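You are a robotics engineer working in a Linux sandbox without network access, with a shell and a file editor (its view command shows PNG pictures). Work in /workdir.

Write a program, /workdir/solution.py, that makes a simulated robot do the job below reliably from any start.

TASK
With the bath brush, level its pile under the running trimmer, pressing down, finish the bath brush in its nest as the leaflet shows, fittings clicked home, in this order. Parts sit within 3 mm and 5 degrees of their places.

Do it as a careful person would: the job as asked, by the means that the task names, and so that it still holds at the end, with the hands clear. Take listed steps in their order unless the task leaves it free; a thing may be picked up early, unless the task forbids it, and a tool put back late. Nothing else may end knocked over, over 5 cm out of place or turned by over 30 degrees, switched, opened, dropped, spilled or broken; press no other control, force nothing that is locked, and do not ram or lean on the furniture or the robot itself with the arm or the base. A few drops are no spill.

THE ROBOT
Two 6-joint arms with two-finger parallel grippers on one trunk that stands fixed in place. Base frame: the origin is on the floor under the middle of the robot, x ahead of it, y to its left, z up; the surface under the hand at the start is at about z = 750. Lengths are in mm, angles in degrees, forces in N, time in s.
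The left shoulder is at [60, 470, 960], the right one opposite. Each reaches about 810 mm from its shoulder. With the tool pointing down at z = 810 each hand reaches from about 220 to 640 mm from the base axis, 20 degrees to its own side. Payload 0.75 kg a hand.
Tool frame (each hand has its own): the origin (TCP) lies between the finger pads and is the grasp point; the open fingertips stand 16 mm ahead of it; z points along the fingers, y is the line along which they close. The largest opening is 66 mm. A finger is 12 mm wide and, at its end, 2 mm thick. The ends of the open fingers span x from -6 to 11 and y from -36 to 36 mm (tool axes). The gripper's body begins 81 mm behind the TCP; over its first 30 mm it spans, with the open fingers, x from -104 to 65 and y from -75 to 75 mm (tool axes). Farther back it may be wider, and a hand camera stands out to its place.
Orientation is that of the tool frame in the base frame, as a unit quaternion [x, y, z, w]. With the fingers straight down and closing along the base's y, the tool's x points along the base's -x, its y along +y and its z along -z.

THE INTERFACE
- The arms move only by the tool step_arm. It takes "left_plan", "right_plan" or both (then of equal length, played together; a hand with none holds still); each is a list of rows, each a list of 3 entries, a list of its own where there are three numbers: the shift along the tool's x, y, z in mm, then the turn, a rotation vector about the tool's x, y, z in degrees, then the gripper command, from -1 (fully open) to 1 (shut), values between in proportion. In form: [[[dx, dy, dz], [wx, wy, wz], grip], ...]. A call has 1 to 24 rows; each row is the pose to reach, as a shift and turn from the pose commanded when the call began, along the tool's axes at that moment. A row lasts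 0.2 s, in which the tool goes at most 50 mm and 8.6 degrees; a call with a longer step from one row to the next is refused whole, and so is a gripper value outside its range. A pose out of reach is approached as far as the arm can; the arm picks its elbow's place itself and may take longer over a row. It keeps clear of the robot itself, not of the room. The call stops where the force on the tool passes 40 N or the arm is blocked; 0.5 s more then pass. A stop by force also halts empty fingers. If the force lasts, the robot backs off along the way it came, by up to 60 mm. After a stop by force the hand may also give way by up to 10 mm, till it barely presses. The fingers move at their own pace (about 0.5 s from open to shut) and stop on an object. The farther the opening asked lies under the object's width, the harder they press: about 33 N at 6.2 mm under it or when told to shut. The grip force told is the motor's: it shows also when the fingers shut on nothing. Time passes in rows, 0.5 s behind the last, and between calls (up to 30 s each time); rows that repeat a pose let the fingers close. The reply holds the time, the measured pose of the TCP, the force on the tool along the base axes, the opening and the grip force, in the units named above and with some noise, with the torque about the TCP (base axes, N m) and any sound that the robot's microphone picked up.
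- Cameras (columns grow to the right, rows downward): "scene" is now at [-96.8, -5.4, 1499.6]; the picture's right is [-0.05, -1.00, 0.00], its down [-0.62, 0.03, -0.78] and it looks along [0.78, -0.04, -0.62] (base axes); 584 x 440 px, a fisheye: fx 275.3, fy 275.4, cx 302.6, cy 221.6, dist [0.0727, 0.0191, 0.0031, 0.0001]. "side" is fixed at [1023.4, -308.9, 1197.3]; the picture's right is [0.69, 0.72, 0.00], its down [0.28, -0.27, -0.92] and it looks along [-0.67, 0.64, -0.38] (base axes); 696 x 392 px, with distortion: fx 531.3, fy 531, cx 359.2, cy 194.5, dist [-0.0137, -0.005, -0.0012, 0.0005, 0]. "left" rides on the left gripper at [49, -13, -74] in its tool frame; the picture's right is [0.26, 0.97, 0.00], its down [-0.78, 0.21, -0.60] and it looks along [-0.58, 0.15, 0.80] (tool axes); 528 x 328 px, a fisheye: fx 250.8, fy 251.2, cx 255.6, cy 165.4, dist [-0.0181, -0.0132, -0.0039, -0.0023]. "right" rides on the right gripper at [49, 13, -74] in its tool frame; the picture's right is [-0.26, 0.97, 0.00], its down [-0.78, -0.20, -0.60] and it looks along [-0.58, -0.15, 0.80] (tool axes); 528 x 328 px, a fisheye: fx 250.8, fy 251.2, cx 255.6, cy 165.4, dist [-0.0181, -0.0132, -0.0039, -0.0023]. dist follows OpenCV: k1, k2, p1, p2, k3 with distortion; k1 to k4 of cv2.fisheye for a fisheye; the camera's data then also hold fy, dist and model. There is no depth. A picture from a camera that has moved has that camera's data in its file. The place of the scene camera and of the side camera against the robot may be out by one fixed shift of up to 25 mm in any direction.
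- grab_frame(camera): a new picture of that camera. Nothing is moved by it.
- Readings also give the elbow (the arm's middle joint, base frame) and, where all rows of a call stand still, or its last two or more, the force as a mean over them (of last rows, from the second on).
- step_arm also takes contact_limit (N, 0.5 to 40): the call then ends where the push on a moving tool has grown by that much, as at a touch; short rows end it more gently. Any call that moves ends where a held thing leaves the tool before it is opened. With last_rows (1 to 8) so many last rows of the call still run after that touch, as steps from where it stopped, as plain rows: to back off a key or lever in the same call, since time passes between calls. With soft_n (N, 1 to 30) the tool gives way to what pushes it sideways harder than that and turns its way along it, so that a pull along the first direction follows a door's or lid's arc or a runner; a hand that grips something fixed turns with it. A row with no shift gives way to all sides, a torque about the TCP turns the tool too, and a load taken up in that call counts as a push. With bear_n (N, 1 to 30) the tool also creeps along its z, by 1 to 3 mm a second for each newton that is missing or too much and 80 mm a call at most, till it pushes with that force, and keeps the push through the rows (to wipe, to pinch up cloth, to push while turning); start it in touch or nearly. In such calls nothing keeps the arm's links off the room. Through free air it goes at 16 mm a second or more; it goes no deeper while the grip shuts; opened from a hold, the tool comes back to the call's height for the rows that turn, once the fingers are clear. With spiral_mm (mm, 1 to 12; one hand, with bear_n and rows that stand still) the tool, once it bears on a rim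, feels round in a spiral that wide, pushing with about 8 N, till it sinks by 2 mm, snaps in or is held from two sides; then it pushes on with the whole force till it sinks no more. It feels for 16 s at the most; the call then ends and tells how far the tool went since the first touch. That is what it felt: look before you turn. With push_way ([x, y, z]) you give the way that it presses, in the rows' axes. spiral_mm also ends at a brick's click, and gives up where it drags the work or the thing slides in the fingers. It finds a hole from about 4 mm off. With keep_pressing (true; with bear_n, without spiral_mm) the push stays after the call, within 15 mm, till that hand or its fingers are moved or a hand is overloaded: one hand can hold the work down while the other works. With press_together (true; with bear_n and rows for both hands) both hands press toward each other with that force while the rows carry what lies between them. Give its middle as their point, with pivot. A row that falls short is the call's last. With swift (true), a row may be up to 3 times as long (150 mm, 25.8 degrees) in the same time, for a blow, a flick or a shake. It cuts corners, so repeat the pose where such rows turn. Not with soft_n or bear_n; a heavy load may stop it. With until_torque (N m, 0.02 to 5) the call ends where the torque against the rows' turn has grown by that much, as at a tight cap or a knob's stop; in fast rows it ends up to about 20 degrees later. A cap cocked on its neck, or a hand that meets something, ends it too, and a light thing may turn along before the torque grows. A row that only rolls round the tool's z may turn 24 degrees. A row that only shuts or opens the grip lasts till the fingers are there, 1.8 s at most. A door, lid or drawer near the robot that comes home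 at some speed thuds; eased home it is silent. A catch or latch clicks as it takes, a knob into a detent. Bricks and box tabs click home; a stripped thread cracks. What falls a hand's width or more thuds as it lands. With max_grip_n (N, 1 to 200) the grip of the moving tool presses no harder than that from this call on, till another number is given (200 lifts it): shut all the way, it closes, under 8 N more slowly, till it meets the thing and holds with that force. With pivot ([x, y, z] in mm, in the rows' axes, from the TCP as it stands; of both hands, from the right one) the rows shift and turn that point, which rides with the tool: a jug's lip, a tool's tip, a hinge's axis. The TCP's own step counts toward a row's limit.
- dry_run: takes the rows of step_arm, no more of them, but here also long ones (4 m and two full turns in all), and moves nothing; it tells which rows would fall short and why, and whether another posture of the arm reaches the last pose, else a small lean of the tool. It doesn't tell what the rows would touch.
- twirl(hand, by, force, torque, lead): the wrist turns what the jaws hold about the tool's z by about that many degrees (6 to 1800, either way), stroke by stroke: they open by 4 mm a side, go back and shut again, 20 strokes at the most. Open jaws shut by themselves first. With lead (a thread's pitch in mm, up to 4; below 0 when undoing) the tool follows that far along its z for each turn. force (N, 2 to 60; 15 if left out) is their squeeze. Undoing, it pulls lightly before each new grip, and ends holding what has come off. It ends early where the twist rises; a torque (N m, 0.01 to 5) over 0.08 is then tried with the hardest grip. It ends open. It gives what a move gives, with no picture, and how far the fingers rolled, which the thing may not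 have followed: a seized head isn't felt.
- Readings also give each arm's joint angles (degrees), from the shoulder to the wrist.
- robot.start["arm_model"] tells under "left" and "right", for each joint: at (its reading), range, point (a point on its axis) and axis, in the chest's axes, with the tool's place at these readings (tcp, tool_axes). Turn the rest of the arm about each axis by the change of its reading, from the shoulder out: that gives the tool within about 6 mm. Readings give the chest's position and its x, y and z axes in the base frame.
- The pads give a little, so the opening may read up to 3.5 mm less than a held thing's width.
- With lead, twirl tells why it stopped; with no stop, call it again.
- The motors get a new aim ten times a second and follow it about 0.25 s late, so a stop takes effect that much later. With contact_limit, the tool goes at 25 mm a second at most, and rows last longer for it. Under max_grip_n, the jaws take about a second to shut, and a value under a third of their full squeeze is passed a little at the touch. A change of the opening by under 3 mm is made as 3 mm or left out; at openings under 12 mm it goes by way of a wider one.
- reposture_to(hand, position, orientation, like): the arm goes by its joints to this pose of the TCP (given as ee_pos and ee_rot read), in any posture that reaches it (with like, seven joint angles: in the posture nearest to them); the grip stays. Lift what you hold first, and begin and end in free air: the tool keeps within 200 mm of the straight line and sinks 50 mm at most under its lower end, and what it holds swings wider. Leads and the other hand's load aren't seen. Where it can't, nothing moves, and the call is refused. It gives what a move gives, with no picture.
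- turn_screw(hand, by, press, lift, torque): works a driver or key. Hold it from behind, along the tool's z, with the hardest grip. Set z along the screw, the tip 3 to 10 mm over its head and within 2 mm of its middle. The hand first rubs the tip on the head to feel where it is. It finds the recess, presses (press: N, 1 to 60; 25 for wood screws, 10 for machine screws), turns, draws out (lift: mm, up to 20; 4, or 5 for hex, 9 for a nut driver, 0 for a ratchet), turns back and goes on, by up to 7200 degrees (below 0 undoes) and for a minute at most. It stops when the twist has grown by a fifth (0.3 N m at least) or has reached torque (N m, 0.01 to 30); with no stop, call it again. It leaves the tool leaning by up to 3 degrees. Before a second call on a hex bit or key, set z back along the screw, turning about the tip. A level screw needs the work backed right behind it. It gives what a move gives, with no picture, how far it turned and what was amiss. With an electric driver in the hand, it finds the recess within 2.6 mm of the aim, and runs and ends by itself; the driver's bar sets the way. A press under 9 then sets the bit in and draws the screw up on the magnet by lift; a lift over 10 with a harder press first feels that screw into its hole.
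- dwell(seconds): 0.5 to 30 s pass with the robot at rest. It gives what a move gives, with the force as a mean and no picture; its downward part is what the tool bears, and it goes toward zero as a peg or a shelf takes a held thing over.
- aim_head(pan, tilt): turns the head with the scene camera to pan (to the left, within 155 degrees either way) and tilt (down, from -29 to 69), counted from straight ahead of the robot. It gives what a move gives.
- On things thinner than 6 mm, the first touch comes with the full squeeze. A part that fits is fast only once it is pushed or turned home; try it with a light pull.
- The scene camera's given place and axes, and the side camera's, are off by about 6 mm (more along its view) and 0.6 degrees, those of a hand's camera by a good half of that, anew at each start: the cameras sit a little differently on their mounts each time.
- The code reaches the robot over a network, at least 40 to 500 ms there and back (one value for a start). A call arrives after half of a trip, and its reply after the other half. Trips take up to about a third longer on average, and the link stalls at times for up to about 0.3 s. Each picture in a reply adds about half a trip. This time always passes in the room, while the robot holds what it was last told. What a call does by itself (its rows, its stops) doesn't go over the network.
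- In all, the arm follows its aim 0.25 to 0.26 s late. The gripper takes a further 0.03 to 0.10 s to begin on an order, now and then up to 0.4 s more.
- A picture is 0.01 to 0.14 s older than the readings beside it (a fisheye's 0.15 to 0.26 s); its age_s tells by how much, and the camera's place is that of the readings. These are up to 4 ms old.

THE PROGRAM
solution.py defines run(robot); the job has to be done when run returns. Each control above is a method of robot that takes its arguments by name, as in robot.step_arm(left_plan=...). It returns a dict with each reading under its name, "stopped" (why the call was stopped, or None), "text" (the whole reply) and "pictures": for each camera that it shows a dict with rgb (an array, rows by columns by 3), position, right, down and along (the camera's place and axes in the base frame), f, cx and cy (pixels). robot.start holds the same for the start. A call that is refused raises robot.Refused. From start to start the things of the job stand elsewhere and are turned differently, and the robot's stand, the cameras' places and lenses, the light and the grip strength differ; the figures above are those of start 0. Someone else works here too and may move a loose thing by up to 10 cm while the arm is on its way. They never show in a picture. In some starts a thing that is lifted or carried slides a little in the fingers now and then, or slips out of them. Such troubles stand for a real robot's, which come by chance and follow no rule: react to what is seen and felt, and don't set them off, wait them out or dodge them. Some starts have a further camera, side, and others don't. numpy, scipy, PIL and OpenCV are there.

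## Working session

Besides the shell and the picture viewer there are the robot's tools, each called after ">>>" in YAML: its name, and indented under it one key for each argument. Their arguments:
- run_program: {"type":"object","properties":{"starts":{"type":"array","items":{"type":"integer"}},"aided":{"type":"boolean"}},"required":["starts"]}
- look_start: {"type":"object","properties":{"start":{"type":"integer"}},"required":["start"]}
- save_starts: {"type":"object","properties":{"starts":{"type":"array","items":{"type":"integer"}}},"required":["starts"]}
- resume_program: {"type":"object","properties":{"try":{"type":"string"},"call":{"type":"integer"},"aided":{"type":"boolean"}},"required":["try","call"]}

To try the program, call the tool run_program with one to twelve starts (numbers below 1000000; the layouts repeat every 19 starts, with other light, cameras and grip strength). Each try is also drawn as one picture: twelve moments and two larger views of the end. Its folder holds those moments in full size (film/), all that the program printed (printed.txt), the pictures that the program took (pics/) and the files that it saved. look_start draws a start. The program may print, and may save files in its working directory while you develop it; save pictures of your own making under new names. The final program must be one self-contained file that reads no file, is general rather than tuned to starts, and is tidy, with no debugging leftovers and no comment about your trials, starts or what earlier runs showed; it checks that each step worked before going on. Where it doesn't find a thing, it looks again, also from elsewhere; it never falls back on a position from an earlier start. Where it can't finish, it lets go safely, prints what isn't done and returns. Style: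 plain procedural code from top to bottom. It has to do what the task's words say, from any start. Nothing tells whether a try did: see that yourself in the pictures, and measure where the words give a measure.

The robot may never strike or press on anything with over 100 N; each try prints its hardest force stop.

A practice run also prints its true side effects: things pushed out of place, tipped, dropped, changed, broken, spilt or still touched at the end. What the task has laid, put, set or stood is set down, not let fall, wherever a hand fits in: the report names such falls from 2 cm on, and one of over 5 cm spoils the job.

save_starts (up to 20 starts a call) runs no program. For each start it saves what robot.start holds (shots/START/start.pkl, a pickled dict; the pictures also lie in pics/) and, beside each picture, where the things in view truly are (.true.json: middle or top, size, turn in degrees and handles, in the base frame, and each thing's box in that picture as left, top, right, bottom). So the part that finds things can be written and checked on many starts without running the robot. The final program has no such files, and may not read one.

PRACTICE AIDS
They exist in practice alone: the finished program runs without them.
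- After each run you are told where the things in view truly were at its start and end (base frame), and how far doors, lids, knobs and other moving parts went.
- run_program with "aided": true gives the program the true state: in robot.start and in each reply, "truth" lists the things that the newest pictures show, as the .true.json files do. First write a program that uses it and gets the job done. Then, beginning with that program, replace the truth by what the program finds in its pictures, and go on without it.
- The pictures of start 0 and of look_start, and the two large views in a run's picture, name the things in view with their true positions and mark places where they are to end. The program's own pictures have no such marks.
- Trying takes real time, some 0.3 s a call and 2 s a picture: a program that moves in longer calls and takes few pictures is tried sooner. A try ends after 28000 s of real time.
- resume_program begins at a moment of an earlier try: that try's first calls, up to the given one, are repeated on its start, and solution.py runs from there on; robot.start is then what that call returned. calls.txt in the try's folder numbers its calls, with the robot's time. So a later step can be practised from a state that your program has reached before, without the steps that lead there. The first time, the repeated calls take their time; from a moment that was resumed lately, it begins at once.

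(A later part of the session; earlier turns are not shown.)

```bash
cd /workdir && cat src/p3_move.py
```

```text
# ---------------------------------------------------------------- the arms

UPPER, FORE, WRIST, KINK = 305.85, 300.0, 199.7, 11.23
LOW = np.array([-170, -95, 27, -80, -60, -165.0])
HIGH = np.array([170, 70, 160, 80, 122, 165.0])
STIFF = np.array([43, 265, 227, 10.6, 37, 10.4]) * 1000 * RAD  # N mm for each degree off the command
STICK = np.array([0.32, 0.6, 0.52, 0.15, 0.13, 0.25])  # degrees that friction holds a joint back
TIPS = np.array([4.7, 0, 13.6])  # from the TCP to the middle of the fingertips, the origin of a hand


def arm(h, q):
    """The tool in the axes of the shoulder, for one set of joint angles or many."""
    q, s = np.moveaxis(q, -1, 0), SIDE[h]
    return (turn('ZY', s * q[0], q[1] + KINK) @ up(UPPER) @ turn('Y', q[2] - KINK) @ up(FORE)
            @ turn('ZYZ', s * q[3], q[4], s * q[5]) @ up(WRIST))


def jacobian(h, q):
    return np.array([gap(T) for T in inv(arm(h, q)) @ arm(h, q + np.eye(6) / 100)]).T * 100


def misreading(h):
    return S['x'][S['nodes'][h + ' joints']['at']]


def hand_at(h, q):
    """Where the hand truly is when its joints read q."""
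    return world(h + ' shoulder') @ arm(h, q + misreading(h)) @ between(h + ' joints', h)


def joints_for(h, T):
    """What the joints have to read for the hand to be truly at T (one pose or many)."""
    T = inv(world(h + ' shoulder')) @ T @ between(h, h + ' joints')
    x, y, z = np.moveaxis(T[..., :3, 3] - WRIST * T[..., :3, 2], -1, 0)
    stretched = (UPPER + FORE) * np.cos((LOW[2] + misreading(h)[2] - KINK) * RAD / 2)
    d = np.clip(np.sqrt(x * x + y * y + z * z), 10, stretched)
    waist, slope = heading((x, y)), heading((z, np.hypot(x, y)))
    u = np.arccos((UPPER ** 2 + d * d - FORE ** 2) / (2 * UPPER * d)) / RAD
    f = np.arccos((FORE ** 2 + d * d - UPPER ** 2) / (2 * FORE * d)) / RAD
    M, s = inv(turn('ZY', waist, slope + f)) @ T, SIDE[h]
    # A nearly straight wrist does not swing sideways; the waist makes up for that.
    a, b = M[..., 0, 2], M[..., 1, 2]
    roll = heading((a * a + 0.03 * np.exp(-25 * a * a), a * b))
    M = turn('Z', -roll) @ M
    waist = waist + heading((norm(T[..., :2, 3], axis=-1), WRIST * M[..., 1, 2]))
    q = [s * waist, slope - u - KINK, u + f + KINK, s * roll,
         heading((M[..., 2, 2], M[..., 0, 2])), s * heading((M[..., 1, 1], M[..., 1, 0]))]
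    return np.stack(q, -1) - misreading(h)


def strain(q):
    """By how many degrees the joints lie outside their working range."""
    return (np.maximum(LOW - q, 0) + np.maximum(q - HIGH, 0)).sum(-1)


def shortfall(h, q, T):
    """By how much the joint angles q miss the pose T or their working range."""
    return strain(q) + norm((hand_at(h, q) - T)[..., :3, :] * (20, 20, 20, 1), axis=(-2, -1))


def give(h, q, force, point=TIPS):
    """How far the joints yield to a force (room axes) at a point of the tool."""
    f = arm(h, q + misreading(h))[:3, :3].T @ force
    return np.r_[f / RAD, np.cross(point, f)] @ jacobian(h, q + misreading(h)) / STIFF


def poised(h, q):
    """The command under which the joints rest at q, bent by the weight of the arm and its load."""
    upper, fore = np.sin((q[1] + KINK) * RAD), np.sin((q[1] + q[2]) * RAD)
    sag = np.array([0, 0.85 * upper + 0.25 * fore, 0.3 * fore, 0, 0, 0]) + give(h, q, (0, 0, -3), (-15, 0, -90))
    if held(h) == 'brush':
        sag += give(h, q, (0, 0, -1.2), put(between(h + ' joints', 'brush'), (55, 0, 10)))
    return q - sag - S['lag'][h]


def note_pose(h, T, q):
    """Take over a reading of the tool's pose; it is finer than the joints' own readings q."""
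    J, w = jacobian(h, q), np.array([1, 1, 1, 0.3, 0.3, 0.3])
    miss = gap(inv(S['nodes'][h + ' shoulder']['T'] @ arm(h, q)) @ T)
    q = q + np.linalg.solve(J.T * w @ J + 0.02 * np.eye(6), J.T * w @ miss)
    keep = np.exp(-norm(q - S['q'].get(h, q)) / 60 - 0.01)
    doubt(h, np.sqrt(1 - keep ** 2) * np.array([1, 1, 1, 0.25, 0.25, 0.25]), keep)
    S['q'][h] = q


def note(reply):
    S['reply'] = reply
    heard = reply['text'].partition('heard')[2].partition('\n')[0]
    S['clicked'] |= 'snap' in heard or 'click' in heard
    for h in HANDS:
        T = frame(reply[h + '_ee_pos'], Rot.from_quat(reply[h + '_ee_rot']).as_matrix())
        note_pose(h, T, np.delete(reply[h + '_joint angles'], 2))
        for sign, side in (('-', -1), ('+', 1)):
            place(f'{h} finger {sign}', h, flat(y=side * width(h) / 2), (0.1, 0.4, 0.1, 0.2, 0.1, 0.1))


def width(h):
    return S['reply'][h + '_width']


def held(h):
    return next((name for name in LAID_OUT if S['nodes'].get(name, {}).get('parent') == h), None)


def play(h, commands, **options):
    """Send joint commands, one for each row. False if the arm was stopped."""
    aims = [S['aim'][h]]
    for q in commands:
        step = gap(inv(arm(h, aims[-1])) @ arm(h, q))
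        aims += list(np.linspace(aims[-1], q, 2 + int(max(norm(step[:3]) / 48, norm(step[3:]) / 8.3)))[1:])
    for i in range(0, len(aims) - 1, 24):
        poses = arm(h, np.array(aims[i:i + 25]))
        rows = [[d[:3].tolist(), d[3:].tolist(), S['grip'][h]] for d in map(gap, inv(poses[0]) @ poses[1:])]
        note(S['robot'].step_arm(**{h + '_plan': rows}, **options))
        if S['reply']['stopped'] or 'out of reach' in S['reply']['text'] or 'bear_n' in options:
            S['aim'][h] = S['q'][h]
            S['adrift'].add(h)
            return False
    S['aim'][h] = aims[-1]
    return True


def anchor(h):
    """Rows count from the last command, which a stop changes: set it anew, in free air."""
    if h in S['adrift']:
        S['adrift'].remove(h)
        S['aim'][h] = poised(h, S['q'][h])
        T = S['nodes'][h + ' shoulder']['T'] @ arm(h, S['aim'][h])
        note(S['robot'].reposture_to(hand=h, position=T[:3, 3].tolist(), like=list(S['reply'][h + '_joint angles']),
                                     orientation=Rot.from_matrix(T[:3, :3]).as_quat().tolist()))


def paced(h, path, speed):
    """A joint path cut into rows that start and end softly; speed is a share of the fastest."""
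    T = arm(h, path)
    turned = Rot.from_matrix((inv(T[:-1]) @ T[1:])[:, :3, :3]).magnitude() / RAD
    step = np.max([norm(np.diff(T[:, :3, 3], axis=0), axis=1) / 42, turned / 7.5,
                   abs(np.diff(path, axis=0)).max(1) / 9], axis=0)
    done = np.r_[0, np.cumsum(step / speed + 1e-6)]
    pace = np.ones(1) if done[-1] < 0.5 else np.r_[0.5, np.ones(int(done[-1] - 0.25)), 0.55, 0.2]
    at = np.cumsum(pace) / pace.sum() * done[-1]
    return np.stack([np.interp(at, done, joint) for joint in path.T], 1)


def drive(h, path, speed=1.0, push=(0, 0, 0), learn=0.0):
    """Make the joints read along the path, while the fingertips push with a force (room axes).

    In free air, the share learn of the miss goes to correct later commands.
    """
    last, way, commands = S['q'][h], np.zeros(6), []
    rows = paced(h, np.vstack([last, path]), speed)
    S['lag'][h] *= np.exp(-abs(rows[-1] - last) / 80)
    for q in rows:
        moved = abs(q - last) > 0.05
        way, last = np.where(moved, np.sign(q - last), way), np.where(moved, q, last)
        commands.append(poised(h, q) + STICK * way + give(h, q, push))
    free = play(h, commands + commands[-1:])
    if free:
        S['lag'][h] += learn * np.clip(S['q'][h] - rows[-1], -0.8, 0.8) * abs(way)
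    return free


def press(h, q, force):
    """Bear down on what the hand touches when its joints read q."""
    load = give(h, q, (0, 0, -force))
    aim = poised(h, q) + load + STICK * np.tanh(load / 0.3)
    return play(h, np.linspace(S['aim'][h], aim, 4)[[1, 2, 3, 3]])


def line(h, *poses):
    """The joint path that takes the hand straight from pose to pose."""
    start, steps = world(h), []
    for T in poses:
        steps += [start @ nudge(gap(inv(start) @ T) * t) for t in np.linspace(0.1, 1, 10)]
        start = T
    path = joints_for(h, np.array(steps))
    if shortfall(h, path, np.array(steps)).max() > strain(S['q'][h]) + 20:
        raise Trouble(f'the {h} arm cannot reach')
    return path


def settle(h, T, within, tries=3):
    """Correct the hand till it stands at T."""
    for _ in range(tries):
        path = line(h, T)
        miss = gap(inv(hand_at(h, path[-1])) @ world(h))
        if norm(miss * (1, 1, 1, 0.4, 0.4, 0.6)) < within or not drive(h, path, 0.3, learn=0.3):
            break


def lift(h, by):
    drive(h, line(h, up(by) @ world(h)), 0.4)
    anchor(h)


def jaws(h, opening):
    """Open or shut the fingers, with no push left on the arm."""
    S['grip'][h] = float(np.clip(1 - opening / 33, -1, 1))
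    play(h, [poised(h, S['q'][h])] * 3)


# ---------------------------------------------------------------- keeping clear

FINGER_BALLS = np.array([[2.5, 1, -3, 3], [-2.5, 1, -3, 3], [4, 3, -13, 4], [-5, 3, -13, 4], [5, 7, -25, 6],
                         [-8, 6, -25, 6], [6, 11, -39, 8], [-11, 9, -39, 8], [8, 15, -56, 12], [-15, 13, -56, 11],
                         [11, 15, -70, 13], [-17, 15, -70, 13], [-2, 15, -87, 20]])
BODY_BALLS = np.array([[-4, y, -110, 23] for y in (-58, -30, 0, 30, 58)] + [[-6, 0, z, 30] for z in (-143, -178)]
                      + [[-87, 0, -117, 31], [-54, 0, -138, 22]], float)
PART_BALLS = {'brush': [[x, y, z, 14] for z in (14, 33) for x, y, _ in ring(31, 0, n=8)]
                       + [[x, y, 9, 9] for x in range(57, 196, 26) for y in (-8, 8)],
              'grip': [[x, y, 5.5, 5.5] for x in (-36, 0, 36) for y in (-7, 7)]}


def obstacles(without=None, above=0):
    """The faces of all bulk in the room that reaches above a level, ten for each body."""
    bodies = []
    for name in ['room'] + S['shown']:
        if name != without and not any(rides_on(name, h) for h in HANDS):
            T = world(name)
            bodies += [np.resize(part['planes'], (10, 4)) @ inv(T) for part in BULK[kind(name)]
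                       if put(T, part['v'])[:, 2].max() > above]
    return np.float32(bodies).transpose(1, 0, 2)


def hand_balls(h, opening, name=None, T=None):
    """Balls (x, y, z, radius) that fill the hand, and the part that it holds at T."""
    one = FINGER_BALLS + (0, opening / 2, 0, 0)
    balls = [BODY_BALLS, one, one * (1, -1, 1, 1), [[47, 14 * SIDE[h], -97, 14]]]
    if name:
        part = np.array(PART_BALLS.get(name, [[0, 0, 4, 4]]), float)
        balls.append(np.c_[put(T, part[:, :3]), part[:, 3]])
    return np.vstack(balls)


def room_round(T, balls, faces):
    """The least room round the balls, for each of many poses."""
    P = np.float32((T @ np.c_[balls[:, :3], np.ones(len(balls))].T).transpose(1, 0, 2).reshape(4, -1))
    outside = faces[0] @ P
    for face in faces[1:]:
        np.maximum(outside, face @ P, out=outside)
    return (outside.min(0).reshape(len(T), -1) - balls[:, 3]).min(1)


def clearance(h, q, balls, faces):
    """The least room round the hand and the forearm, for each of many sets of joint angles."""
    waist, shoulder, elbow = (q + misreading(h)).T[:3]
    forearm = (world(h + ' shoulder') @ turn('ZY', SIDE[h] * waist, shoulder + KINK) @ up(UPPER)
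               @ turn('Y', elbow - KINK))
    along = np.array([[0, y, z, 21 if z else 32] for z in range(0, 301, 30) for y in (-14, 14)])
    return np.minimum(room_round(hand_at(h, q), balls, faces), room_round(forearm, along, faces))


def route(h, start, goal):
    """A joint path, bent as far as is needed to keep clear of the room."""
    name, t = held(h), np.linspace(0, 1, 25)
    opening = max(width(h), 33 * (1 - S['grip'][h]))
    balls, faces = hand_balls(h, opening, name, name and local(name)), obstacles()
    straight = np.linspace(start, goal, len(t))
    waves = np.sin(np.pi * np.outer(t, (1, 2, 3))) / (1, 2, 3)
    ends = clearance(h, straight[[0, -1]], balls, faces)
    climb = min(150, norm(goal - start))
    wanted = np.minimum(25, np.minimum(ends[0] + climb * t, ends[1] + climb * (1 - t)) - 2)
    bends = np.zeros((1, 3, 6))
    for k in range(20):
        paths = straight + waves @ bends
        short = np.maximum(wanted - clearance(h, paths.reshape(-1, 6), balls, faces).reshape(-1, len(t)), 0)
        cost = norm(np.diff(paths, axis=1), axis=2).sum(1) + (short ** 2).sum(1) / 3 + 10 * strain(paths).sum(1)
        order = np.argsort(cost)[:5]
        if short[order[0]].max() < 5 and (k == 0 or k > 4):
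            break
        fresh = S['rng'].normal(size=(45, 3, 6)) * (1, 1, 1, 0, 1, 0.5) * (2 + climb / 12) * 0.88 ** k
        bends = np.vstack([bends[order], S['rng'].choice(bends[order], 45) + fresh])
    if (wanted - short[order[0]]).min() < min(3, ends.min() - 5):
        raise Trouble(f'no free way for the {h} arm')
    return paths[order[0]]


def travel(h, T, speed=1.0):
    """Go to a pose through free air."""
    goal = joints_for(h, T)
    if shortfall(h, goal, T) > 20:
        raise Trouble(f'the {h} arm cannot reach')
    anchor(h)
    if not drive(h, route(h, S['q'][h], goal), speed, learn=0.3):
        raise Trouble(f'the {h} arm was stopped on its way')
```

```bash
cd /workdir && cat src/p4_start.py src/p5_job.py
```

```text
# ---------------------------------------------------------------- the first look round

REST = np.array([75, -30, 108, 0, 95, 30.0])


def wake(robot):
    """Start the filter, draw both arms back, and learn how the hands' cameras see the fingers."""
    S.update(robot=robot, nodes={}, x=np.zeros(0), cov=np.zeros((0, 0)), shown=[], q={}, aim={}, adrift=set(HANDS),
             grip=dict.fromkeys(HANDS, -1.0), lag={h: np.zeros(6) for h in HANDS}, clicked=False,
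             rng=np.random.default_rng(0))
    start = robot.start
    place('scene camera', 'room', camera_pose(start['pictures']['scene']), (14, 14, 14, 0.5, 0.5, 0.5))
    for h in HANDS:
        hand = frame(start[h + '_ee_pos'], Rot.from_quat(start[h + '_ee_rot']).as_matrix()) @ frame(TIPS)
        place(h + ' shoulder', 'room', flat(60, -470 * SIDE[h], 960), (2, 2, 2, 0.2, 0.2, 0))
        place(h + ' joints', h + ' shoulder', None, (1.3, 1.5, 2.5, 2.8, 2.5, 3))
        place(h + ' flange', h + ' joints', frame(TIPS), (1.2, 1.2, 1.5, 0.3, 0.3, 0))
        place(h, h + ' flange', np.eye(4), (1, 1, 1, 0.25, 0.25, 0.25))
        place(h + ' camera', h, inv(hand) @ camera_pose(start['pictures'][h]), (2.3, 2.3, 4.8, 0.3, 0.3, 0.3))
    note(start)
    for h in HANDS:
        # The joints' errors largely cancel at the fingertips.
        J = (adjoint(inv(world(h))) @ twists(h))[:3]
        S['cov'] -= S['cov'] @ J.T @ inv(J @ S['cov'] @ J.T + 50 * np.eye(3)) @ J @ S['cov']
        see_fingers(h)


def see_fingers(h):
    """The fingers' edges are those that stay while the arm draws back and the background changes."""
    anchor(h)
    pics, path = [picture(h)], [S['q'][h] - (0, 10, 0, 0, 0, 0)]
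    for pitch in (65, 5, 35, REST[4]):
        drive(h, path + [np.r_[REST[:4], pitch, REST[5]]])
        pics, path = pics + [picture(h)], []
    lasting = np.mean([np.maximum(nearness(pic, 'any'), nearness(pic, 'grey')) for pic in pics], 0)
    align(dict(pics[0], dark=lasting), h, 3000)
    if max(min(fit(pic, [h + ' finger -', h + ' finger +'], reach=3).values()) for pic in pics) < 0.3:
        raise Trouble(f'the {h} camera does not show the fingers')
    doubt(h + ' camera', (0.3, 0.3, 0.6, 0, 0, 0))


def rest(h):
    if abs(S['q'][h] - REST).max() > 5:
        travel(h, hand_at(h, REST))


def survey():
    """Find the board, the trimmer and the leaflet with the head's camera."""
    for pan, tilt in ((12, 44), (0, 52), (28, 40), (-20, 44)):
        note(S['robot'].aim_head(pan=pan, tilt=tilt))
        before, pic = belief(), picture('scene')
        boards = [T @ turn('Z', yaw) for T in patches(pic, 'wood', BOARD_Z) for yaw in (0, 180)]
        if seek(pic, 'board', boards, (15, 15, 0, 0, 0, 3), 0.72) > 0.45:
            trimmers = [flat(*T[:2, 3] - (0, y), TRIMMER_Z)
                        for T in patches(pic, 'green', TRIMMER_Z + 60) for y in (270, 190)]
            if seek(pic, 'trimmer', trimmers, (45, 45, 1, 0.1, 0.1, 4), 0.5, n=2000) > 0.42:
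                break
        restore(before)
    else:
        raise Trouble('the board or the trimmer is not to be seen')
    x, y = world('board')[:2, 3]
    beside = flat(x - 95, y + 500, BENCH_Z)
    if seek(pic, 'leaflet', [beside] * 2, (25, 30, 0, 0, 0, 5), 0.5) < 0.25:
        place('leaflet', 'room', beside @ flat(y=-20))
    for name, spot in LAID_OUT.items():
        place(name, 'board', flat(*spot), (1, 1, 0.1, 0.1, 0.1, 1))
    fit(pic, [name for name in S['shown'] if 'finger' not in name])
    for h in HANDS:
        fit(picture(h), rough='board')


# ---------------------------------------------------------------- taking and setting down

# Where a part is held, how far up the fingers, how wide it is there, by which step the hand
# may be turned round it, and by which turn it looks the same again.
GRASP = {'brush': ((78, 0, 10), 5, 34, 180, 360), 'grip': ((0, 0, 8), 3.5, 24, 180, 180),
         'rivet': ((0, 0, 25.3), 3, 11.5, 15, 15), 'pad': ((0, 0, 15.7), 3, 19.5, 15, 15),
         'eyelet': ((0, 0, 19.9), 3, 18, 15, 15), 'loop': ((0, 0, 24.5), 6, 4.5, 180, 180)}


def across(name):
    return GRASP[kind(name)][2]


def grasp_pose(point, bite, yaw, tilt):
    return flat(*point, yaw) @ turn('Y', 180 - tilt) @ up(bite)


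def hindrance(h, T, opening, faces):
    """How far each of many poses is out of reach or cramped, and its joint angles."""
    q, balls = joints_for(h, T), hand_balls(h, opening)
    balls[:, 3] += np.clip(-0.15 * balls[:, 2] - 2, -2, 12)
    return 10 * shortfall(h, q, T) + 10 * np.maximum(-clearance(h, q, balls, faces), 0), q


def awkwardness(h, T, opening, faces):
    """How badly each of many poses suits fine work, and its joint angles."""
    cost, q = hindrance(h, T, opening, faces)
    straight = np.maximum(60 - q[:, 2], 0) ** 2 + np.maximum(35 - q[:, 4], 0) ** 2
    return cost + 180 - lean(T) + straight / 15 + abs(q[:, 3]) / 3 + abs(q[:, 5]) / 30, q


def choose(name, goal):
    """The hand and the grasp that suit both taking and putting, and that grasp as seen from the goal."""
    point, bite, _, step, alike = GRASP[kind(name)]
    yaw, tilt = grid(range(0, 360, step), range(-40, 41, 8))
    G, faces, options = grasp_pose(point, bite, yaw, tilt), obstacles(name), []
    for h in HANDS:
        (a, qa), (b, qb) = (awkwardness(h, T @ G, across(name) + 16, faces) for T in (world(name), goal))
        cost = 0.6 * a[:, None] + b + 0.08 * abs(qa[:, None] - qb).max(2) + 0.04 * abs(qa - S['q'][h]).max(1)[:, None]
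        cost[(tilt[:, None] != tilt) | ((yaw[:, None] - yaw) % alike != 0)] = np.inf
        i, j = np.unravel_index(cost.argmin(), cost.shape)
        options.append((cost[i, j], h, G[i], G[j]))
    return min(options, key=lambda option: option[0])[1:]


def viewpoint(h, target, headings, slopes, distances):
    """The easiest pose from which a hand's camera looks past its fingers at a point, and its cost."""
    way, slope, distance, roll = grid(headings, slopes, distances, range(0, 360, 15))
    T = frame(target) @ turn('ZYZ', way, 90 + slope, roll) @ up(-distance) @ turn('X', -15) @ inv(local(h + ' camera'))
    q, balls = joints_for(h, T), hand_balls(h, 66)
    cost = 10 * shortfall(h, q, T) + lacking(35 - clearance(h, q, balls, obstacles()), (50 - q[:, 2]) / 3)
    cost += abs(q[:, 3]) / 5 + abs(q[:, 5]) / 20 + distance / 5
    return cost.min(), T[cost.argmin()]


def look(h, rough=None):
    if held(h):
        doubt(held(h), (0.3, 0.3, 0.3, 1, 1, 0.3))
    return fit(picture(h), rough=rough)


def spot(h, name, rough=None):
    """Make sure that a part is where it is believed to be."""
    if look(h, rough)[name] < 0.2:
        raise Lost(f'the {name} is not where it was')


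def watch(h, rough=None):
    """Make sure that the hand still holds its part, and see how."""
    name = held(h)
    if not -3.8 < width(h) - across(name) < 2:
        raise Lost(f'the {name} is not in the fingers')
    look(h, rough)


def take(h, name, G, as_held=None, above=45):
    """Grasp a part at G. One that looks the same when turned counts as grasped at as_held."""
    rest(HANDS[h == 'left'])
    S['grip'][h] = 1 - (across(name) + 22) / 33
    travel(h, up(above) @ world(name) @ G)
    spot(h, name, S['nodes'][name]['parent'])
    drive(h, line(h, up(4) @ world(name) @ G), 0.5, learn=0.4)
    spot(h, name)
    settle(h, world(name) @ G, 2 if name == 'brush' else 1.3)
    T = between(h, name) @ G
    jaws(h, 0)
    place(name, h, flat(y=-T[1, 3]) @ T @ inv(G if as_held is None else as_held), (0.6, 0.6, 0.5, 1, 1, 1))
    watch(h)


def over(h, parent, seat, by):
    """The pose of the hand that brings its part so far over a seat."""
    return up(by) @ world(parent) @ seat @ inv(local(held(h)))


def carry(h, parent, seat, by):
    lift(h, 22)
    travel(h, over(h, parent, seat, by), 0.6)
    watch(h, 'trimmer' if parent == 'trimmer' else 'board')


def aim(h, parent, seat, by, within):
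    drive(h, line(h, over(h, parent, seat, by + 2)), 0.3, learn=0.4)
    watch(h)
    settle(h, over(h, parent, seat, by), within)


def let_go(h, parent, level=None, rise=25):
    """Open the fingers and lift them off. A part on a level face lies flat on it."""
    name = held(h)
    T = between(parent, name)
    if level is None:
        place(name, parent, T, (1, 1, 1, 1.5, 1.5, 1.5))
    else:
        place(name, parent, flat(*T[:2, 3], level, heading(T[:, 0])), (1.5, 1.5, 0.2, 0.2, 0.2, 1))
    jaws(h, across(name) + 16)
    lift(h, rise)
    spot(h, name)


def set_down(h, parent, seat, force, rise=25):
    drive(h, line(h, over(h, parent, seat, 0)), 0.1, (0, 0, -force))
    let_go(h, parent, seat[2, 3], rise)


def offset(name, parent, seat):
    return gap(inv(seat) @ between(parent, name))


# ---------------------------------------------------------------- levelling the pile

STROKE = np.array([-55, -30, -5, 12, 26, 38])  # how far the middle of the head has passed the drum
TABLE_SIDES = solid(None, TABLE + (0, 0, 500), TABLE - (0, 0, 500))['planes']


def outward(parent, x, y, skew):
    """Poses of the brush on the board or the trimmer's table, with its handle to the left shoulder."""
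    back = between(parent, 'left shoulder')[:, 3]
    return flat(x, y, 0, heading((back[0] - x, back[1] - y)) + skew)


def backing(T):
    """How far poses (trimmer's axes) lie inside the edge of its table."""
    return -(T[..., 3] @ TABLE_SIDES.T).max(-1)


def lacking(*amounts):
    return (np.maximum(amounts, 0) ** 2).sum(0)


def turning_place(G):
    """A free place on the board where the left hand can hold the brush from behind, at G."""
    x, y, skew = grid(np.arange(-180, 181, 10.0), np.arange(-72, 73, 9.0), range(-30, 31, 10))
    seats = outward('board', x, y, skew)
    body = np.array([[0, 0, 4, 42]] + [[along, 0, 4, 18] for along in range(50, 190, 15)])
    room = room_round(world('board') @ seats, body, obstacles('brush', BOARD_Z + 4))
    overhang = (abs(seats @ (90, 0, 0, 1))[:, :2] - (229, 109)).max(1)
    cost = lacking(22 - room, overhang + 10) + abs(y) / 20
    for above in (0, 45):
        cramped, q = hindrance('left', up(above) @ world('board') @ seats @ G, 56, obstacles('brush'))
        cost += cramped + lacking(q[:, 2] - 135, 70 - q[:, 2]) / 20 + abs(q[:, 3]) / 10
    return seats[cost.argmin()]


def plan_stroke():
    """The grasp at the handle's end and the track of the brush with which the arm reaches far enough.

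    The hand has to pass the trimmer's column, and its camera, which hangs low, the table. The
    fingertips should be over the table, so that pressing does not tip the brush.
    """
    y, bend, skew = (a[:, None] for a in grid(range(-14, 15, 7), (-14, 0, 14, 28), range(0, 17, 4)))
    y = y + bend * np.maximum(STROKE / STROKE[-1], 0) ** 1.5
    tracks = outward('trimmer', STROKE, y, skew * np.linspace(0, 1, len(STROKE)))
    balls, options = hand_balls('left', across('brush')), []
    low, tall = obstacles('brush', TRIMMER_Z - 80), obstacles('brush', TRIMMER_Z + 12)
    for along, tilt in zip(*grid((166, 174, 182, 189), range(46, 79, 4))):
        G = grasp_pose((along, 0, 11.5), 0, 180, tilt)
        T = tracks.reshape(-1, 4, 4) @ G
        q = joints_for('left', world('trimmer') @ T)
        hand = hand_at('left', q)
        cost = 20 * shortfall('left', q, world('trimmer') @ T) + lacking(
            (20 - room_round(hand, balls, tall)) / 2, (10 - clearance('left', q, balls[:1], tall)) / 2,
            (14 - room_round(hand, balls[-1:], low)) / 1.5, 4 - room_round(hand, balls, low),
            (55 - q[:, 2]) / 3, (10 - backing(T)) / 6, abs(q[:, 3]) / 20, abs(y.ravel()) / 11)
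        cost = cost.reshape(y.shape).sum(1)
        options.append((cost.min() + (along - 166) ** 2 / 8 + tilt / 2, G, tracks[cost.argmin()]))
    return min(options, key=lambda option: option[0])[1:]


def at_edge(track, along):
    """The pose before the start of a track at which that point of the brush is over the table's edge."""
    seats = track[0] @ flat(np.arange(300.0))
    return seats[backing(seats @ flat(along)) > 0][-1]


def slide(seat, G, force):
    """Slide the brush over the trimmer's table, bearing down as hard as will not tip it over the edge."""
    force = min(force, 70 / max(5 - backing(seat @ G), 1))
    T = world('trimmer') @ seat @ G
    way = (T - world('left'))[:2, 3]
    path = np.linspace(S['q']['left'], joints_for('left', T), 3)
    return drive('left', path, 0.12, np.r_[0.3 * (force + 1) * way / (norm(way) + 2), -force])


def carrying_grasp():
    """The grasp nearest to the brush's middle with which it can be laid on the trimmer's table."""
    seat = world('trimmer') @ at_edge(plan_stroke()[1], 85)
    grasps = grasp_pose((np.linspace(110, 145, 8), 0, 6.5), 0, 180, np.linspace(22, 50, 8))
    easy = joints_for('left', up(20) @ seat @ grasps)[:, 2] > 48
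    return grasps[easy.argmax() if easy.any() else -1]


def to_trimmer():
    C = carrying_grasp()
    seat = turning_place(C)
    h, G, _ = choose('brush', world('board') @ seat)
    take(h, 'brush', G)
    carry(h, 'board', seat, 14)
    set_down(h, 'board', seat, 2)
    take('left', 'brush', C)
    carry('left', 'trimmer', at_edge(plan_stroke()[1], -12), 50)
    G, track = plan_stroke()
    aim('left', 'trimmer', at_edge(track, -12), 4, 4)
    aim('left', 'trimmer', at_edge(track, 85), 2, 4)
    set_down('left', 'trimmer', at_edge(track, 85), 0.5)
    return G, track


def level_pile():
    G, track = to_trimmer()
    take('left', 'brush', G, above=25)
    S['grip']['right'] = -1.0
    travel('right', viewpoint('right', put(world('trimmer'), (-70, 0, 20)), range(50, 91, 10), (8, 14), range(260, 461, 40))[1])
    look('right', 'trimmer')
    slide(track[0], G, 0.5)
    for seat in [*track, track[-1]]:
        slide(seat, G, 5)
    look('right')
    look('left')
    for seat in track[-2::-1]:
        slide(seat, G, 5)
    slide(track[0], G, 0.5)
    slide(at_edge(track, 85), G, 0.5)
    look('right')
    watch('left')
    let_go('left', 'trimmer', 0)


def lay_in_nest():
    C = carrying_grasp()
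    take('left', 'brush', C, above=25)
    seat = turning_place(C)
    carry('left', 'board', seat, 25)
    aim('left', 'board', seat, 10, 4)
    set_down('left', 'board', seat, 2)
    h, G, _ = choose('brush', world('board') @ NEST)
    take(h, 'brush', G)
    carry(h, 'board', NEST, 18)
    aim(h, 'board', NEST, 9, 1.2)
    set_down(h, 'board', NEST, 2)


# ---------------------------------------------------------------- finishing the brush

# For each fitting: what takes it, where its foot is when it is home, and how deep that is.
SEATS = {**{f'rivet {k + 2}': ('grip', flat(k * RIVET_PITCH, 0, -11.8), 22.8) for k in (-1, 0, 1)},
         'pad': ('brush', flat(PAD_X, 0, 6.3), 11.7), 'eyelet': ('brush', flat(EYELET_X, 0, 0.7), 17.3),
         'loop': ('brush', flat(EYELET_X, 0, 9.1), 14), 'grip': ('brush', flat(GRIP_X, 0, HANDLE_TOP), 2.5)}


def feel_in(h, force):
    """Let the robot feel for the hole under the held part and sink it."""
    down = -arm(h, S['aim'][h] + misreading(h))[2, :3]
    play(h, [S['aim'][h]] * 10, bear_n=force, spiral_mm=3, push_way=down.tolist())


def click_home(h):
    q = S['q'][h]
    for force in (12, 20, 26, 32):
        if S['clicked'] or not press(h, q, force):
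            break


def fit_part(name):
    parent, seat, depth = SEATS[name]
    h, G, as_held = choose(name, world(parent) @ seat)
    take(h, name, G, as_held)
    carry(h, parent, seat, depth + 14)
    S['clicked'] = False
    for _ in range(3):
        aim(h, parent, seat, depth + 2, 1.2)
        feel_in(h, 10)
        if offset(name, parent, seat)[2] < depth / 2:
            break
        lift(h, 12)
        watch(h)
    else:
        raise Trouble(f'the {name} does not go in')
    if name != 'grip':
        click_home(h)
    let_go(h, parent)
    if name != 'grip' and not S['clicked']:
        jaws(h, 0)
        top = world(parent) @ seat @ up(BULK[kind(name)][0]['v'][:, 2].max())
        T = frame(top[:3, 3], world(h)[:3, :3])
        settle(h, up(6) @ T, 1.2)
        drive(h, line(h, up(1) @ T), 0.1, (0, 0, -3))
        click_home(h)
        lift(h, 25)


def run(robot):
    wake(robot)
    survey()
    level_pile()
    lay_in_nest()
    for name in list(LAID_OUT)[1:]:
        fit_part(name)
    for h in HANDS:
        rest(h)
```

```bash
cd /workdir && cat src/dev.py build.py x4.py x8.py
```

```text
# ---------------------------------------------------------------- development only
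import pickle, time, traceback, base64, zlib, os
from PIL import Image
np.set_printoptions(precision=1, suppress=True, linewidth=220)
D = dict(n=0, log=[], states={}, pics={})
def say(*a): print(f"[{D['n']} {S.get('reply',{}).get('clock',0):.0f}s]", *a)
def extra(r): return ' | '.join(l[:260] for l in r['text'].split('\n') if l and not l.startswith(('left_','right_','chest','head','clock','stops so far')) and 'joints allow' not in l)
class Spy:
    def __init__(s, robot): s.r = robot; s.start = robot.start; s.Refused = robot.Refused
    def __getattr__(s, k):
        def call(**kw):
            D['states'][D['n']] = zlib.compress(pickle.dumps({a: ({x: y for x, y in b.items() if x != 'pictures'} if a == 'reply' else b) for a, b in S.items() if a != 'robot'}), 1)
            r = getattr(s.r, k)(**kw); D['n'] += 1
            D['log'].append((D['n'], k, kw, {a: b for a, b in r.items() if a != 'pictures'}))
            if k == 'grab_frame': D['pics'][D['n']] = r['pictures'][kw['camera']]
            elif extra(r): say('   TEXT', extra(r))
            if 'truth' in r: D['truth'] = r['truth']
            return r
        return call
def overlay(pic, tag=''):
    o = outline(pic, S['shown']); off, w = edges(pic, o, 2); k = 2
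    im = cv2.resize(np.ascontiguousarray(pic['rgb']), None, fx=k, fy=k, interpolation=cv2.INTER_CUBIC)
    for i, p in enumerate(o['uv']):
        cv2.circle(im, tuple(np.round(((p + .5) * k - .5) * 8).astype(int)), 7, (0, 255, 0) if abs(off[i]) < 1.3 and w[i] > .3 else (255, 0, 255), -1, cv2.LINE_AA, 3)
    Image.fromarray(im).save(f"fit{D['n']:03d}{tag}.jpg", quality=88)
_look = look
def look(h, *a, **k):
    global picture
    keep = picture
    def picture(c): D['pic'] = keep(c); return D['pic']
    try: r = _look(h, *a, **k)
    finally: picture = keep
    overlay(D['pic']); say('look', h[0], ' '.join(f"{k[0] + k[-1]}{v:.2f}" for k, v in r.items() if v > 0), ('held %s' % gap(between(held(h), h) @ turn('Y', 180))) if held(h) else '')
    return r
def tip(h): return world(h)[:3, 3]
def Fr(h): return np.array(S['reply'][h + '_ft_force']).round().astype(int)
_drive = drive
def drive(h, path, speed=1.0, push=(0, 0, 0), **k):
    r = _drive(h, path, speed, push, **k); q = np.atleast_2d(path)[-1]
    D['log'].append((D['n'], 'drive', h, q, S['q'][h].copy(), S['aim'][h].copy(), push if any(push) else None))
    say('drive', h[0], tip(h).round().astype(int), 'miss', tip(h) - hand_at(h, q)[:3, 3], 'F', Fr(h), 'w', width(h), 'q', S['q'][h].round().astype(int), *(['push', np.array(push)] if any(push) else []))
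    return r
_jaws = jaws
def jaws(h, *a, **k):
    p = tip(h); _jaws(h, *a, **k); say('jaws', a, k, width(h), S['reply'][h + '_finger_force'], 'moved', tip(h) - p)
def where(name):
    if name in SEATS: return offset(name, *SEATS[name][:2])
    return gap(between('trimmer', name)) if world(name)[2, 3] > 950 else offset(name, 'board', NEST)
def wrap(fn, info):
    f = globals()[fn]
    def g(*a, **k):
        try: r = f(*a, **k)
        except Trouble as e: say('>', fn, 'RAISED', repr(e)); raise
        say('>', fn, *info(r, *a, **k)); return r
    globals()[fn] = g
TN = {'brush': 'bath brush', 'grip': 'wooden grip', 'rivet': 'brass rivet', 'pad': 'red thumb pad', 'eyelet': 'steel eyelet', 'loop': 'white hanging loop', 'board': 'work board'}
MID = {'brush': (77, 0, 23), 'grip': (0, 0, 5.5), 'rivet': (0, 0, 13.8), 'pad': (0, 0, 9.7), 'eyelet': (0, 0, 11.2), 'loop': (0, 0, 17.7), 'board': (0, 0, -4)}
def true(name):
    c = put(world(name), MID[kind(name)]); L = [t for t in D.get('truth', []) if t['name'] == TN[kind(name)]]
    if not L: return ''
    t = min(L, key=lambda t: norm(t['centre'] - c))
    return f"TRUE {np.array(t['centre']).astype(int)} yaw {t.get('yaw')} tilt {t.get('tilt')} est-true {c - t['centre']}"
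wrap('take', lambda r, h, name, *a, **k: (h, name, 'in hand', gap(between(name, h) @ turn('Y', 180)), 'w', width(h), true(name)))
wrap('aim', lambda r, h, *a, **k: (held(h), where(held(h)), true(held(h))))
wrap('carry', lambda r, h, *a, **k: (held(h), 'in hand', gap(between(held(h), h) @ turn('Y', 180)), true(held(h))))
wrap('feel_in', lambda r, h, *a, **k: (held(h), where(held(h)), Fr(h), true(held(h))))
wrap('press', lambda r, h, q, f: (f, between('brush', h)[:3, 3], Fr(h), true(held(h)) if held(h) else ''))
wrap('slide', lambda r, seat, G, f: (seat[:2, 3], where('brush'), Fr('left'), true('brush')))
wrap('fit_part', lambda r, name: (name, 'clicked', S['clicked'], where(name), true(name)))
wrap('lay_in_nest', lambda r: (where('brush'), true('brush')))
wrap('set_down', lambda r, *a, **k: (where('brush'), true('brush')))
wrap('plan_stroke', lambda r: (r[0][0, 3], round(180 - lean(r[0])), r[1][:, 1, 3], gap(r[1][-1])[5].round()))
wrap('turning_place', lambda r, G: (gap(r)[[0, 1, 5]], G[0, 3], joints_for('left', world('board') @ r @ G).round()))
wrap('choose', lambda r, name, goal: (name, r[0], 'tilt', round(180 - lean(r[1])), joints_for(r[0], world(name) @ r[1]).round(), joints_for(r[0], goal @ r[2]).round()))
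_seek = seek
def seek(pic, name, *a, **k):
    r = _seek(pic, name, *a, **k); say('seek', name, round(r, 2), gap(world(name)) if name in S['nodes'] else None)
    if name in S['nodes']: overlay(pic)
    return r
_run = globals().get('run')
def run(robot):
    robot = Spy(robot); D['truth'] = robot.start.get('truth', [])
    try:
        if 'STATE' in globals():
            S.update(pickle.loads(zlib.decompress(base64.b64decode(STATE))), robot=robot); D['n'] = CALL
        (globals().get('trial') or _run)(robot)
    except Exception: print(traceback.format_exc())
    pickle.dump({k: D[k] for k in ('log', 'states', 'pics')}, open('dev.pkl', 'wb'))
    print(' ' * 3000)
"""build.py [final | trial.py | -] [try call]"""
import sys,glob,pickle,base64
a=sys.argv[1:]
s=''.join(open(f).read() for f in sorted(glob.glob('/workdir/src/p[0-9]*.py')))
if a[:1]==['final']: s=s.rstrip()+'\n'
else:
    s+='\n'+open('/workdir/src/dev.py').read()
    if a and a[0]!='-': s+=open(a[0]).read()
    if len(a)>2: s+=f"\nCALL={a[2]}\nSTATE={base64.b64encode(pickle.load(open(f'/workdir/runs/{a[1]}/dev.pkl','rb'))['states'][int(a[2])])!r}\n"
compile(s,'solution.py','exec'); open('/workdir/solution.py','w').write(s)
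def trial(robot):
    wake(robot); survey(); level_pile(); lay_in_nest()
def trial(robot):
    look('left')
    for name in list(LAID_OUT)[1:]:
        fit_part(name)
    for h in HANDS: rest(h)
```

View /workdir/start0/pics/000_scene.png

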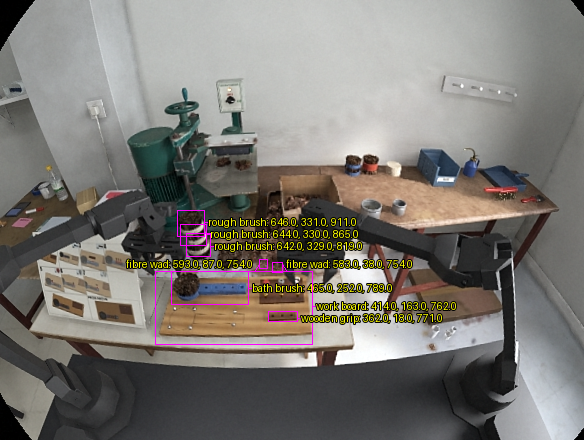

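```bash
cd /workdir && cat w2.py && cat x9.py | head -60 && cat fakeall.sh && wc fake.py
```

```text
import numpy as np,sys
from numpy.linalg import norm
np.set_printoptions(precision=0,suppress=True,linewidth=200)
L={0:(935,207),1:(835,107),2:(885,57),5:(935,7),9:(835,157),17:(885,7)}
def sim(path,lay,err,kap=.33):
    a=np.radians(-2); sh=np.array([[np.cos(a),-np.sin(a)],[np.sin(a),np.cos(a)]])@(np.array([60,470.])-L[lay])
    W=np.array([[-148,31.],[-37,31.]]); path=np.array(path,float)+err
    P=np.vstack([np.linspace(p,q,int(norm(q-p))+2)[:-1] for p,q in zip(path,path[1:])])
    for p0,p in zip(P,P[1:]):
        u=(sh-p)/norm(sh-p)
        for w in W:
            t=np.clip((w-p)@u,0,230)
            for c,r in ((p,66),(p+t*u,42)):
                d=norm(w-c)
                if d<r:
                    n=(w-c)/d; tt=np.array([-n[1],n[0]])
                    w+=n*(r-d)+tt*np.clip(kap*(p-p0)@tt,-.9*(r-d),.9*(r-d))
    return W
path=eval(sys.argv[1])
for lay in (0,17):
    print(lay,*[sim(path,lay,e).ravel() for e in ((0,0),(4,8),(-4,-8),(-7,-14))])
def see_fingers(h): anchor(h)
def trial(robot):
    wake(robot); h='left'; rng=np.random.default_rng(1)
    for q0 in ([54,8,120,3,52,0.],[60,38,62,2,80,-5.]):
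        q0=np.array(q0); drive(h,[q0],learn=.3); T0=hand_at(h,q0)
        for mode in (0,1,2):
            out=[]
            for k in range(7):
                T=flat(*rng.normal(size=3)*1.0)@T0; q=joints_for(h,T)
                if mode==0: _drive(h,line(h,T),0.3)
                else:
                    A=np.array([.34,.72*(q-poised(h,q))[1],.52,.2,.2,.3])
                    amp=[1.9,-1.75,1.6,-1.45,1.3,-1.15,1,-.85,.6,0] if mode==1 else np.repeat([1.5,-1.35,1.2,-1.05,.9,-.7,0],2)[:-1]
                    play(h,[poised(h,q)+A*a for a in amp])
                out.append(np.r_[tip(h)-T[:3,3],S['q'][h]-q])
            out=np.array(out); print(mode,'mean',out.mean(0).round(2).tolist(),'sd',out.std(0).round(2).tolist())
export OPENBLAS_NUM_THREADS=1; python build.py - && (python fake.py $1 0 1 2 3 4 5 6 7 8 9 >/tmp/f1 2>&1 & python fake.py $1 10 11 12 13 14 15 16 17 18 >/tmp/f2 2>&1; wait); cat /tmp/f1 /tmp/f2
  52  192 3264 fake.py
```

```bash
cd /workdir && cat fake.py; for p in "[(-235,118),(-108,48),(-112,5),(-62,-28),(-30,-18),(0,-4),(20,10),(36,24)]" "[(-235,118),(-112,50),(-125,5),(-62,-26),(-30,-18),(0,-4),(20,10),(36,24)]" "[(-235,118),(-112,50),(-135,0),(-62,-20),(-30,-15),(0,-4),(20,10),(36,24)]" "[(-235,122),(-105,54),(-105,5),(-85,-15),(-55,-24),(-30,-15),(0,-4),(20,10),(36,24)]" "[(-235,122),(-105,54),(-108,-10),(-55,-20),(-30,-15),(0,-4),(20,10),(36,24)]"; do echo $p; python w2.py "$p"; done; nproc
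```

```text
"""kinematic stand-in: checks the program for crashes and planning failures, with no vision"""
import pickle,sys,time,json,os
import numpy as np
from b4 import machine
import bundle
src=open('solution.py').read(); os.makedirs('/tmp/fake',exist_ok=True)
LEAF=pickle.load(open('keep/leaf.pkl','rb')) if os.path.exists('keep/leaf.pkl') else {}
for n in map(int,sys.argv[2:]):
    g={}; exec(compile(src,'solution.py','exec'),g); S=g['S']; flat=g['flat']; inv=np.linalg.inv
    class R:
        Refused=RuntimeError
        def __init__(s):
            s.start=pickle.load(open(f'/workdir/shots/{n}/start.pkl','rb')); s.r=dict(s.start,text='')
        def set(s,h,q,dt):
            T=S['nodes'][h+' shoulder']['T']@g['arm'](h,q)
            s.r=dict(s.r,**{h+'_ee_pos':T[:3,3],h+'_ee_rot':g['Rot'].from_matrix(T[:3,:3]).as_quat(),h+'_joint angles':np.insert(q,2,0),'clock':s.r['clock']+dt}); return s.r
        def reposture_to(s,hand,position,orientation,like): return s.set(hand,S['q'][hand],1.5)
        def step_arm(s,**kw):
            h='left' if 'left_plan' in kw else 'right'; rows=kw[h+'_plan']; P=[np.eye(4)]+[g['nudge'](np.r_[r[0],r[1]]) for r in rows]; json.dumps(kw)
            for a,b in zip(P,P[1:]):
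                d=g['gap'](np.linalg.inv(a)@b); assert np.linalg.norm(d[:3])<=50 and np.linalg.norm(d[3:])<=8.6,d
            s.r[h+'_width']=max(33*(1-rows[-1][2]),S.get('fakew',0)); s.r['text']='heard: snap' if 'bear_n' in kw else ''
            return s.set(h,S['q'][h],.2*len(rows)+.8+6*('bear_n' in kw))
        def dwell(s,**k): return s.r
        def aim_head(s,**k): return s.r
    b=bundle.truth(n)['work board']
    def survey():
        g['place']('board','room',flat(*b['centre'][:2],766,b['yaw'])); g['place']('trimmer','room',machine(n)); g['place']('leaflet','room',LEAF.get(n,flat(b['centre'][0]-90,b['centre'][1]+485,750,2)))
        for k,v in g['LAID_OUT'].items(): g['place'](k,'board',flat(*v))
    g['survey']=survey; g['look']=lambda h,*a,**k: dict.fromkeys(S['shown'],.9); g['see_fingers']=lambda *a: True
    d0=g['_drive']; worst=[]
    def dr(h,path,*a,**k):
        name=g['held'](h); P=np.atleast_2d(path)
        if 'board' in S['nodes']:
            balls=g['hand_balls'](h,g['width'](h)); balls=balls[balls[:,2]<-45]
            c=g['clearance'](h,P,balls,g['obstacles']()).min()
            if c<12: worst.append((g['D']['n'],int(c)))
        r=d0(h,path,*a,**k); g['note'](robot.set(h,P[-1],0)); return r
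    g['_drive']=dr
    f0=g['feel_in']
    def feel(h,*a,**k):
        f0(h,*a,**k); p,seat,_=g['SEATS'][g['held'](h)]; g['note'](robot.set(h,g['joints_for'](h,g['over'](h,p,seat,0)),0))
    g['feel_in']=feel
    t0=g['take']
    def take(h,name,*a,**k): S['fakew']=g['across'](name); return t0(h,name,*a,**k)
    g['take']=take
    if os.path.exists('fake_extra.py'): exec(open('fake_extra.py').read())
    keys=sys.argv[1].split(',')
    def pr(*a,**k):
        t=' '.join(map(str,a))
        if t.strip() and (keys==['v'] or any(x in t for x in keys+['Trace','RAISED','Not done'])): print(t)
    robot=R(); os.chdir('/tmp/fake'); t=time.time(); print('== layout',n); g['print']=pr; g['run'](robot); print('cpu',round(time.time()-t,1),'clock',round(robot.r['clock']),'least room',worst); os.chdir('/workdir')
[(-235,118),(-108,48),(-112,5),(-62,-28),(-30,-18),(0,-4),(20,10),(36,24)]
0 [-112.  -74.    0.   79.] [-135.  -48.   36.   97.] [ -79. -101.  -10.   72.] [ -49. -105.  -15.   67.]
17 [-112.  -74.    8.   86.] [-135.  -48.   36.   97.] [ -79. -101.    1.   81.] [ -49. -105.   -2.   76.]
[(-235,118),(-112,50),(-125,5),(-62,-26),(-30,-18),(0,-4),(20,10),(36,24)]
0 [-109.  -77.    3.   81.] [-136.  -53.   33.   97.] [ -72. -100.  -10.   72.] [ -41. -101.  -15.   67.]
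17 [-109.  -77.    9.   86.] [-136.  -53.   33.   97.] [ -72. -100.    2.   80.] [ -41. -101.   -2.   75.]
[(-235,118),(-112,50),(-135,0),(-62,-20),(-30,-15),(0,-4),(20,10),(36,24)]
0 [-110.  -75.   14.   86.] [-138.  -58.   35.   97.] [-69. -94.  -6.  71.] [-35. -95. -12.  66.]
17 [-110.  -75.   14.   86.] [-138.  -58.   35.   97.] [-69. -94.   4.  79.] [-35. -95.  -1.  75.]
[(-235,122),(-105,54),(-105,5),(-85,-15),(-55,-24),(-30,-15),(0,-4),(20,10),(36,24)]
0 [-127.  -66.    9.   84.] [-146.  -36.   55.   95.] [-104.  -87.  -10.   72.] [ -73. -103.  -14.   67.]
17 [-127.  -66.   11.   85.] [-146.  -36.   55.   95.] [-104.  -87.    1.   81.] [ -73. -103.   -2.   75.]
[(-235,122),(-105,54),(-108,-10),(-55,-20),(-30,-15),(0,-4),(20,10),(36,24)]
0 [-133.  -71.   13.   86.] [-152.  -47.   35.   97.] [-108.  -86.   -6.   71.] [-72. -99. -13.  66.]
17 [-133.  -71.   13.   86.] [-152.  -47.   35.   97.] [-108.  -86.    4.   79.] [-72. -99.  -1.  75.]
2
```

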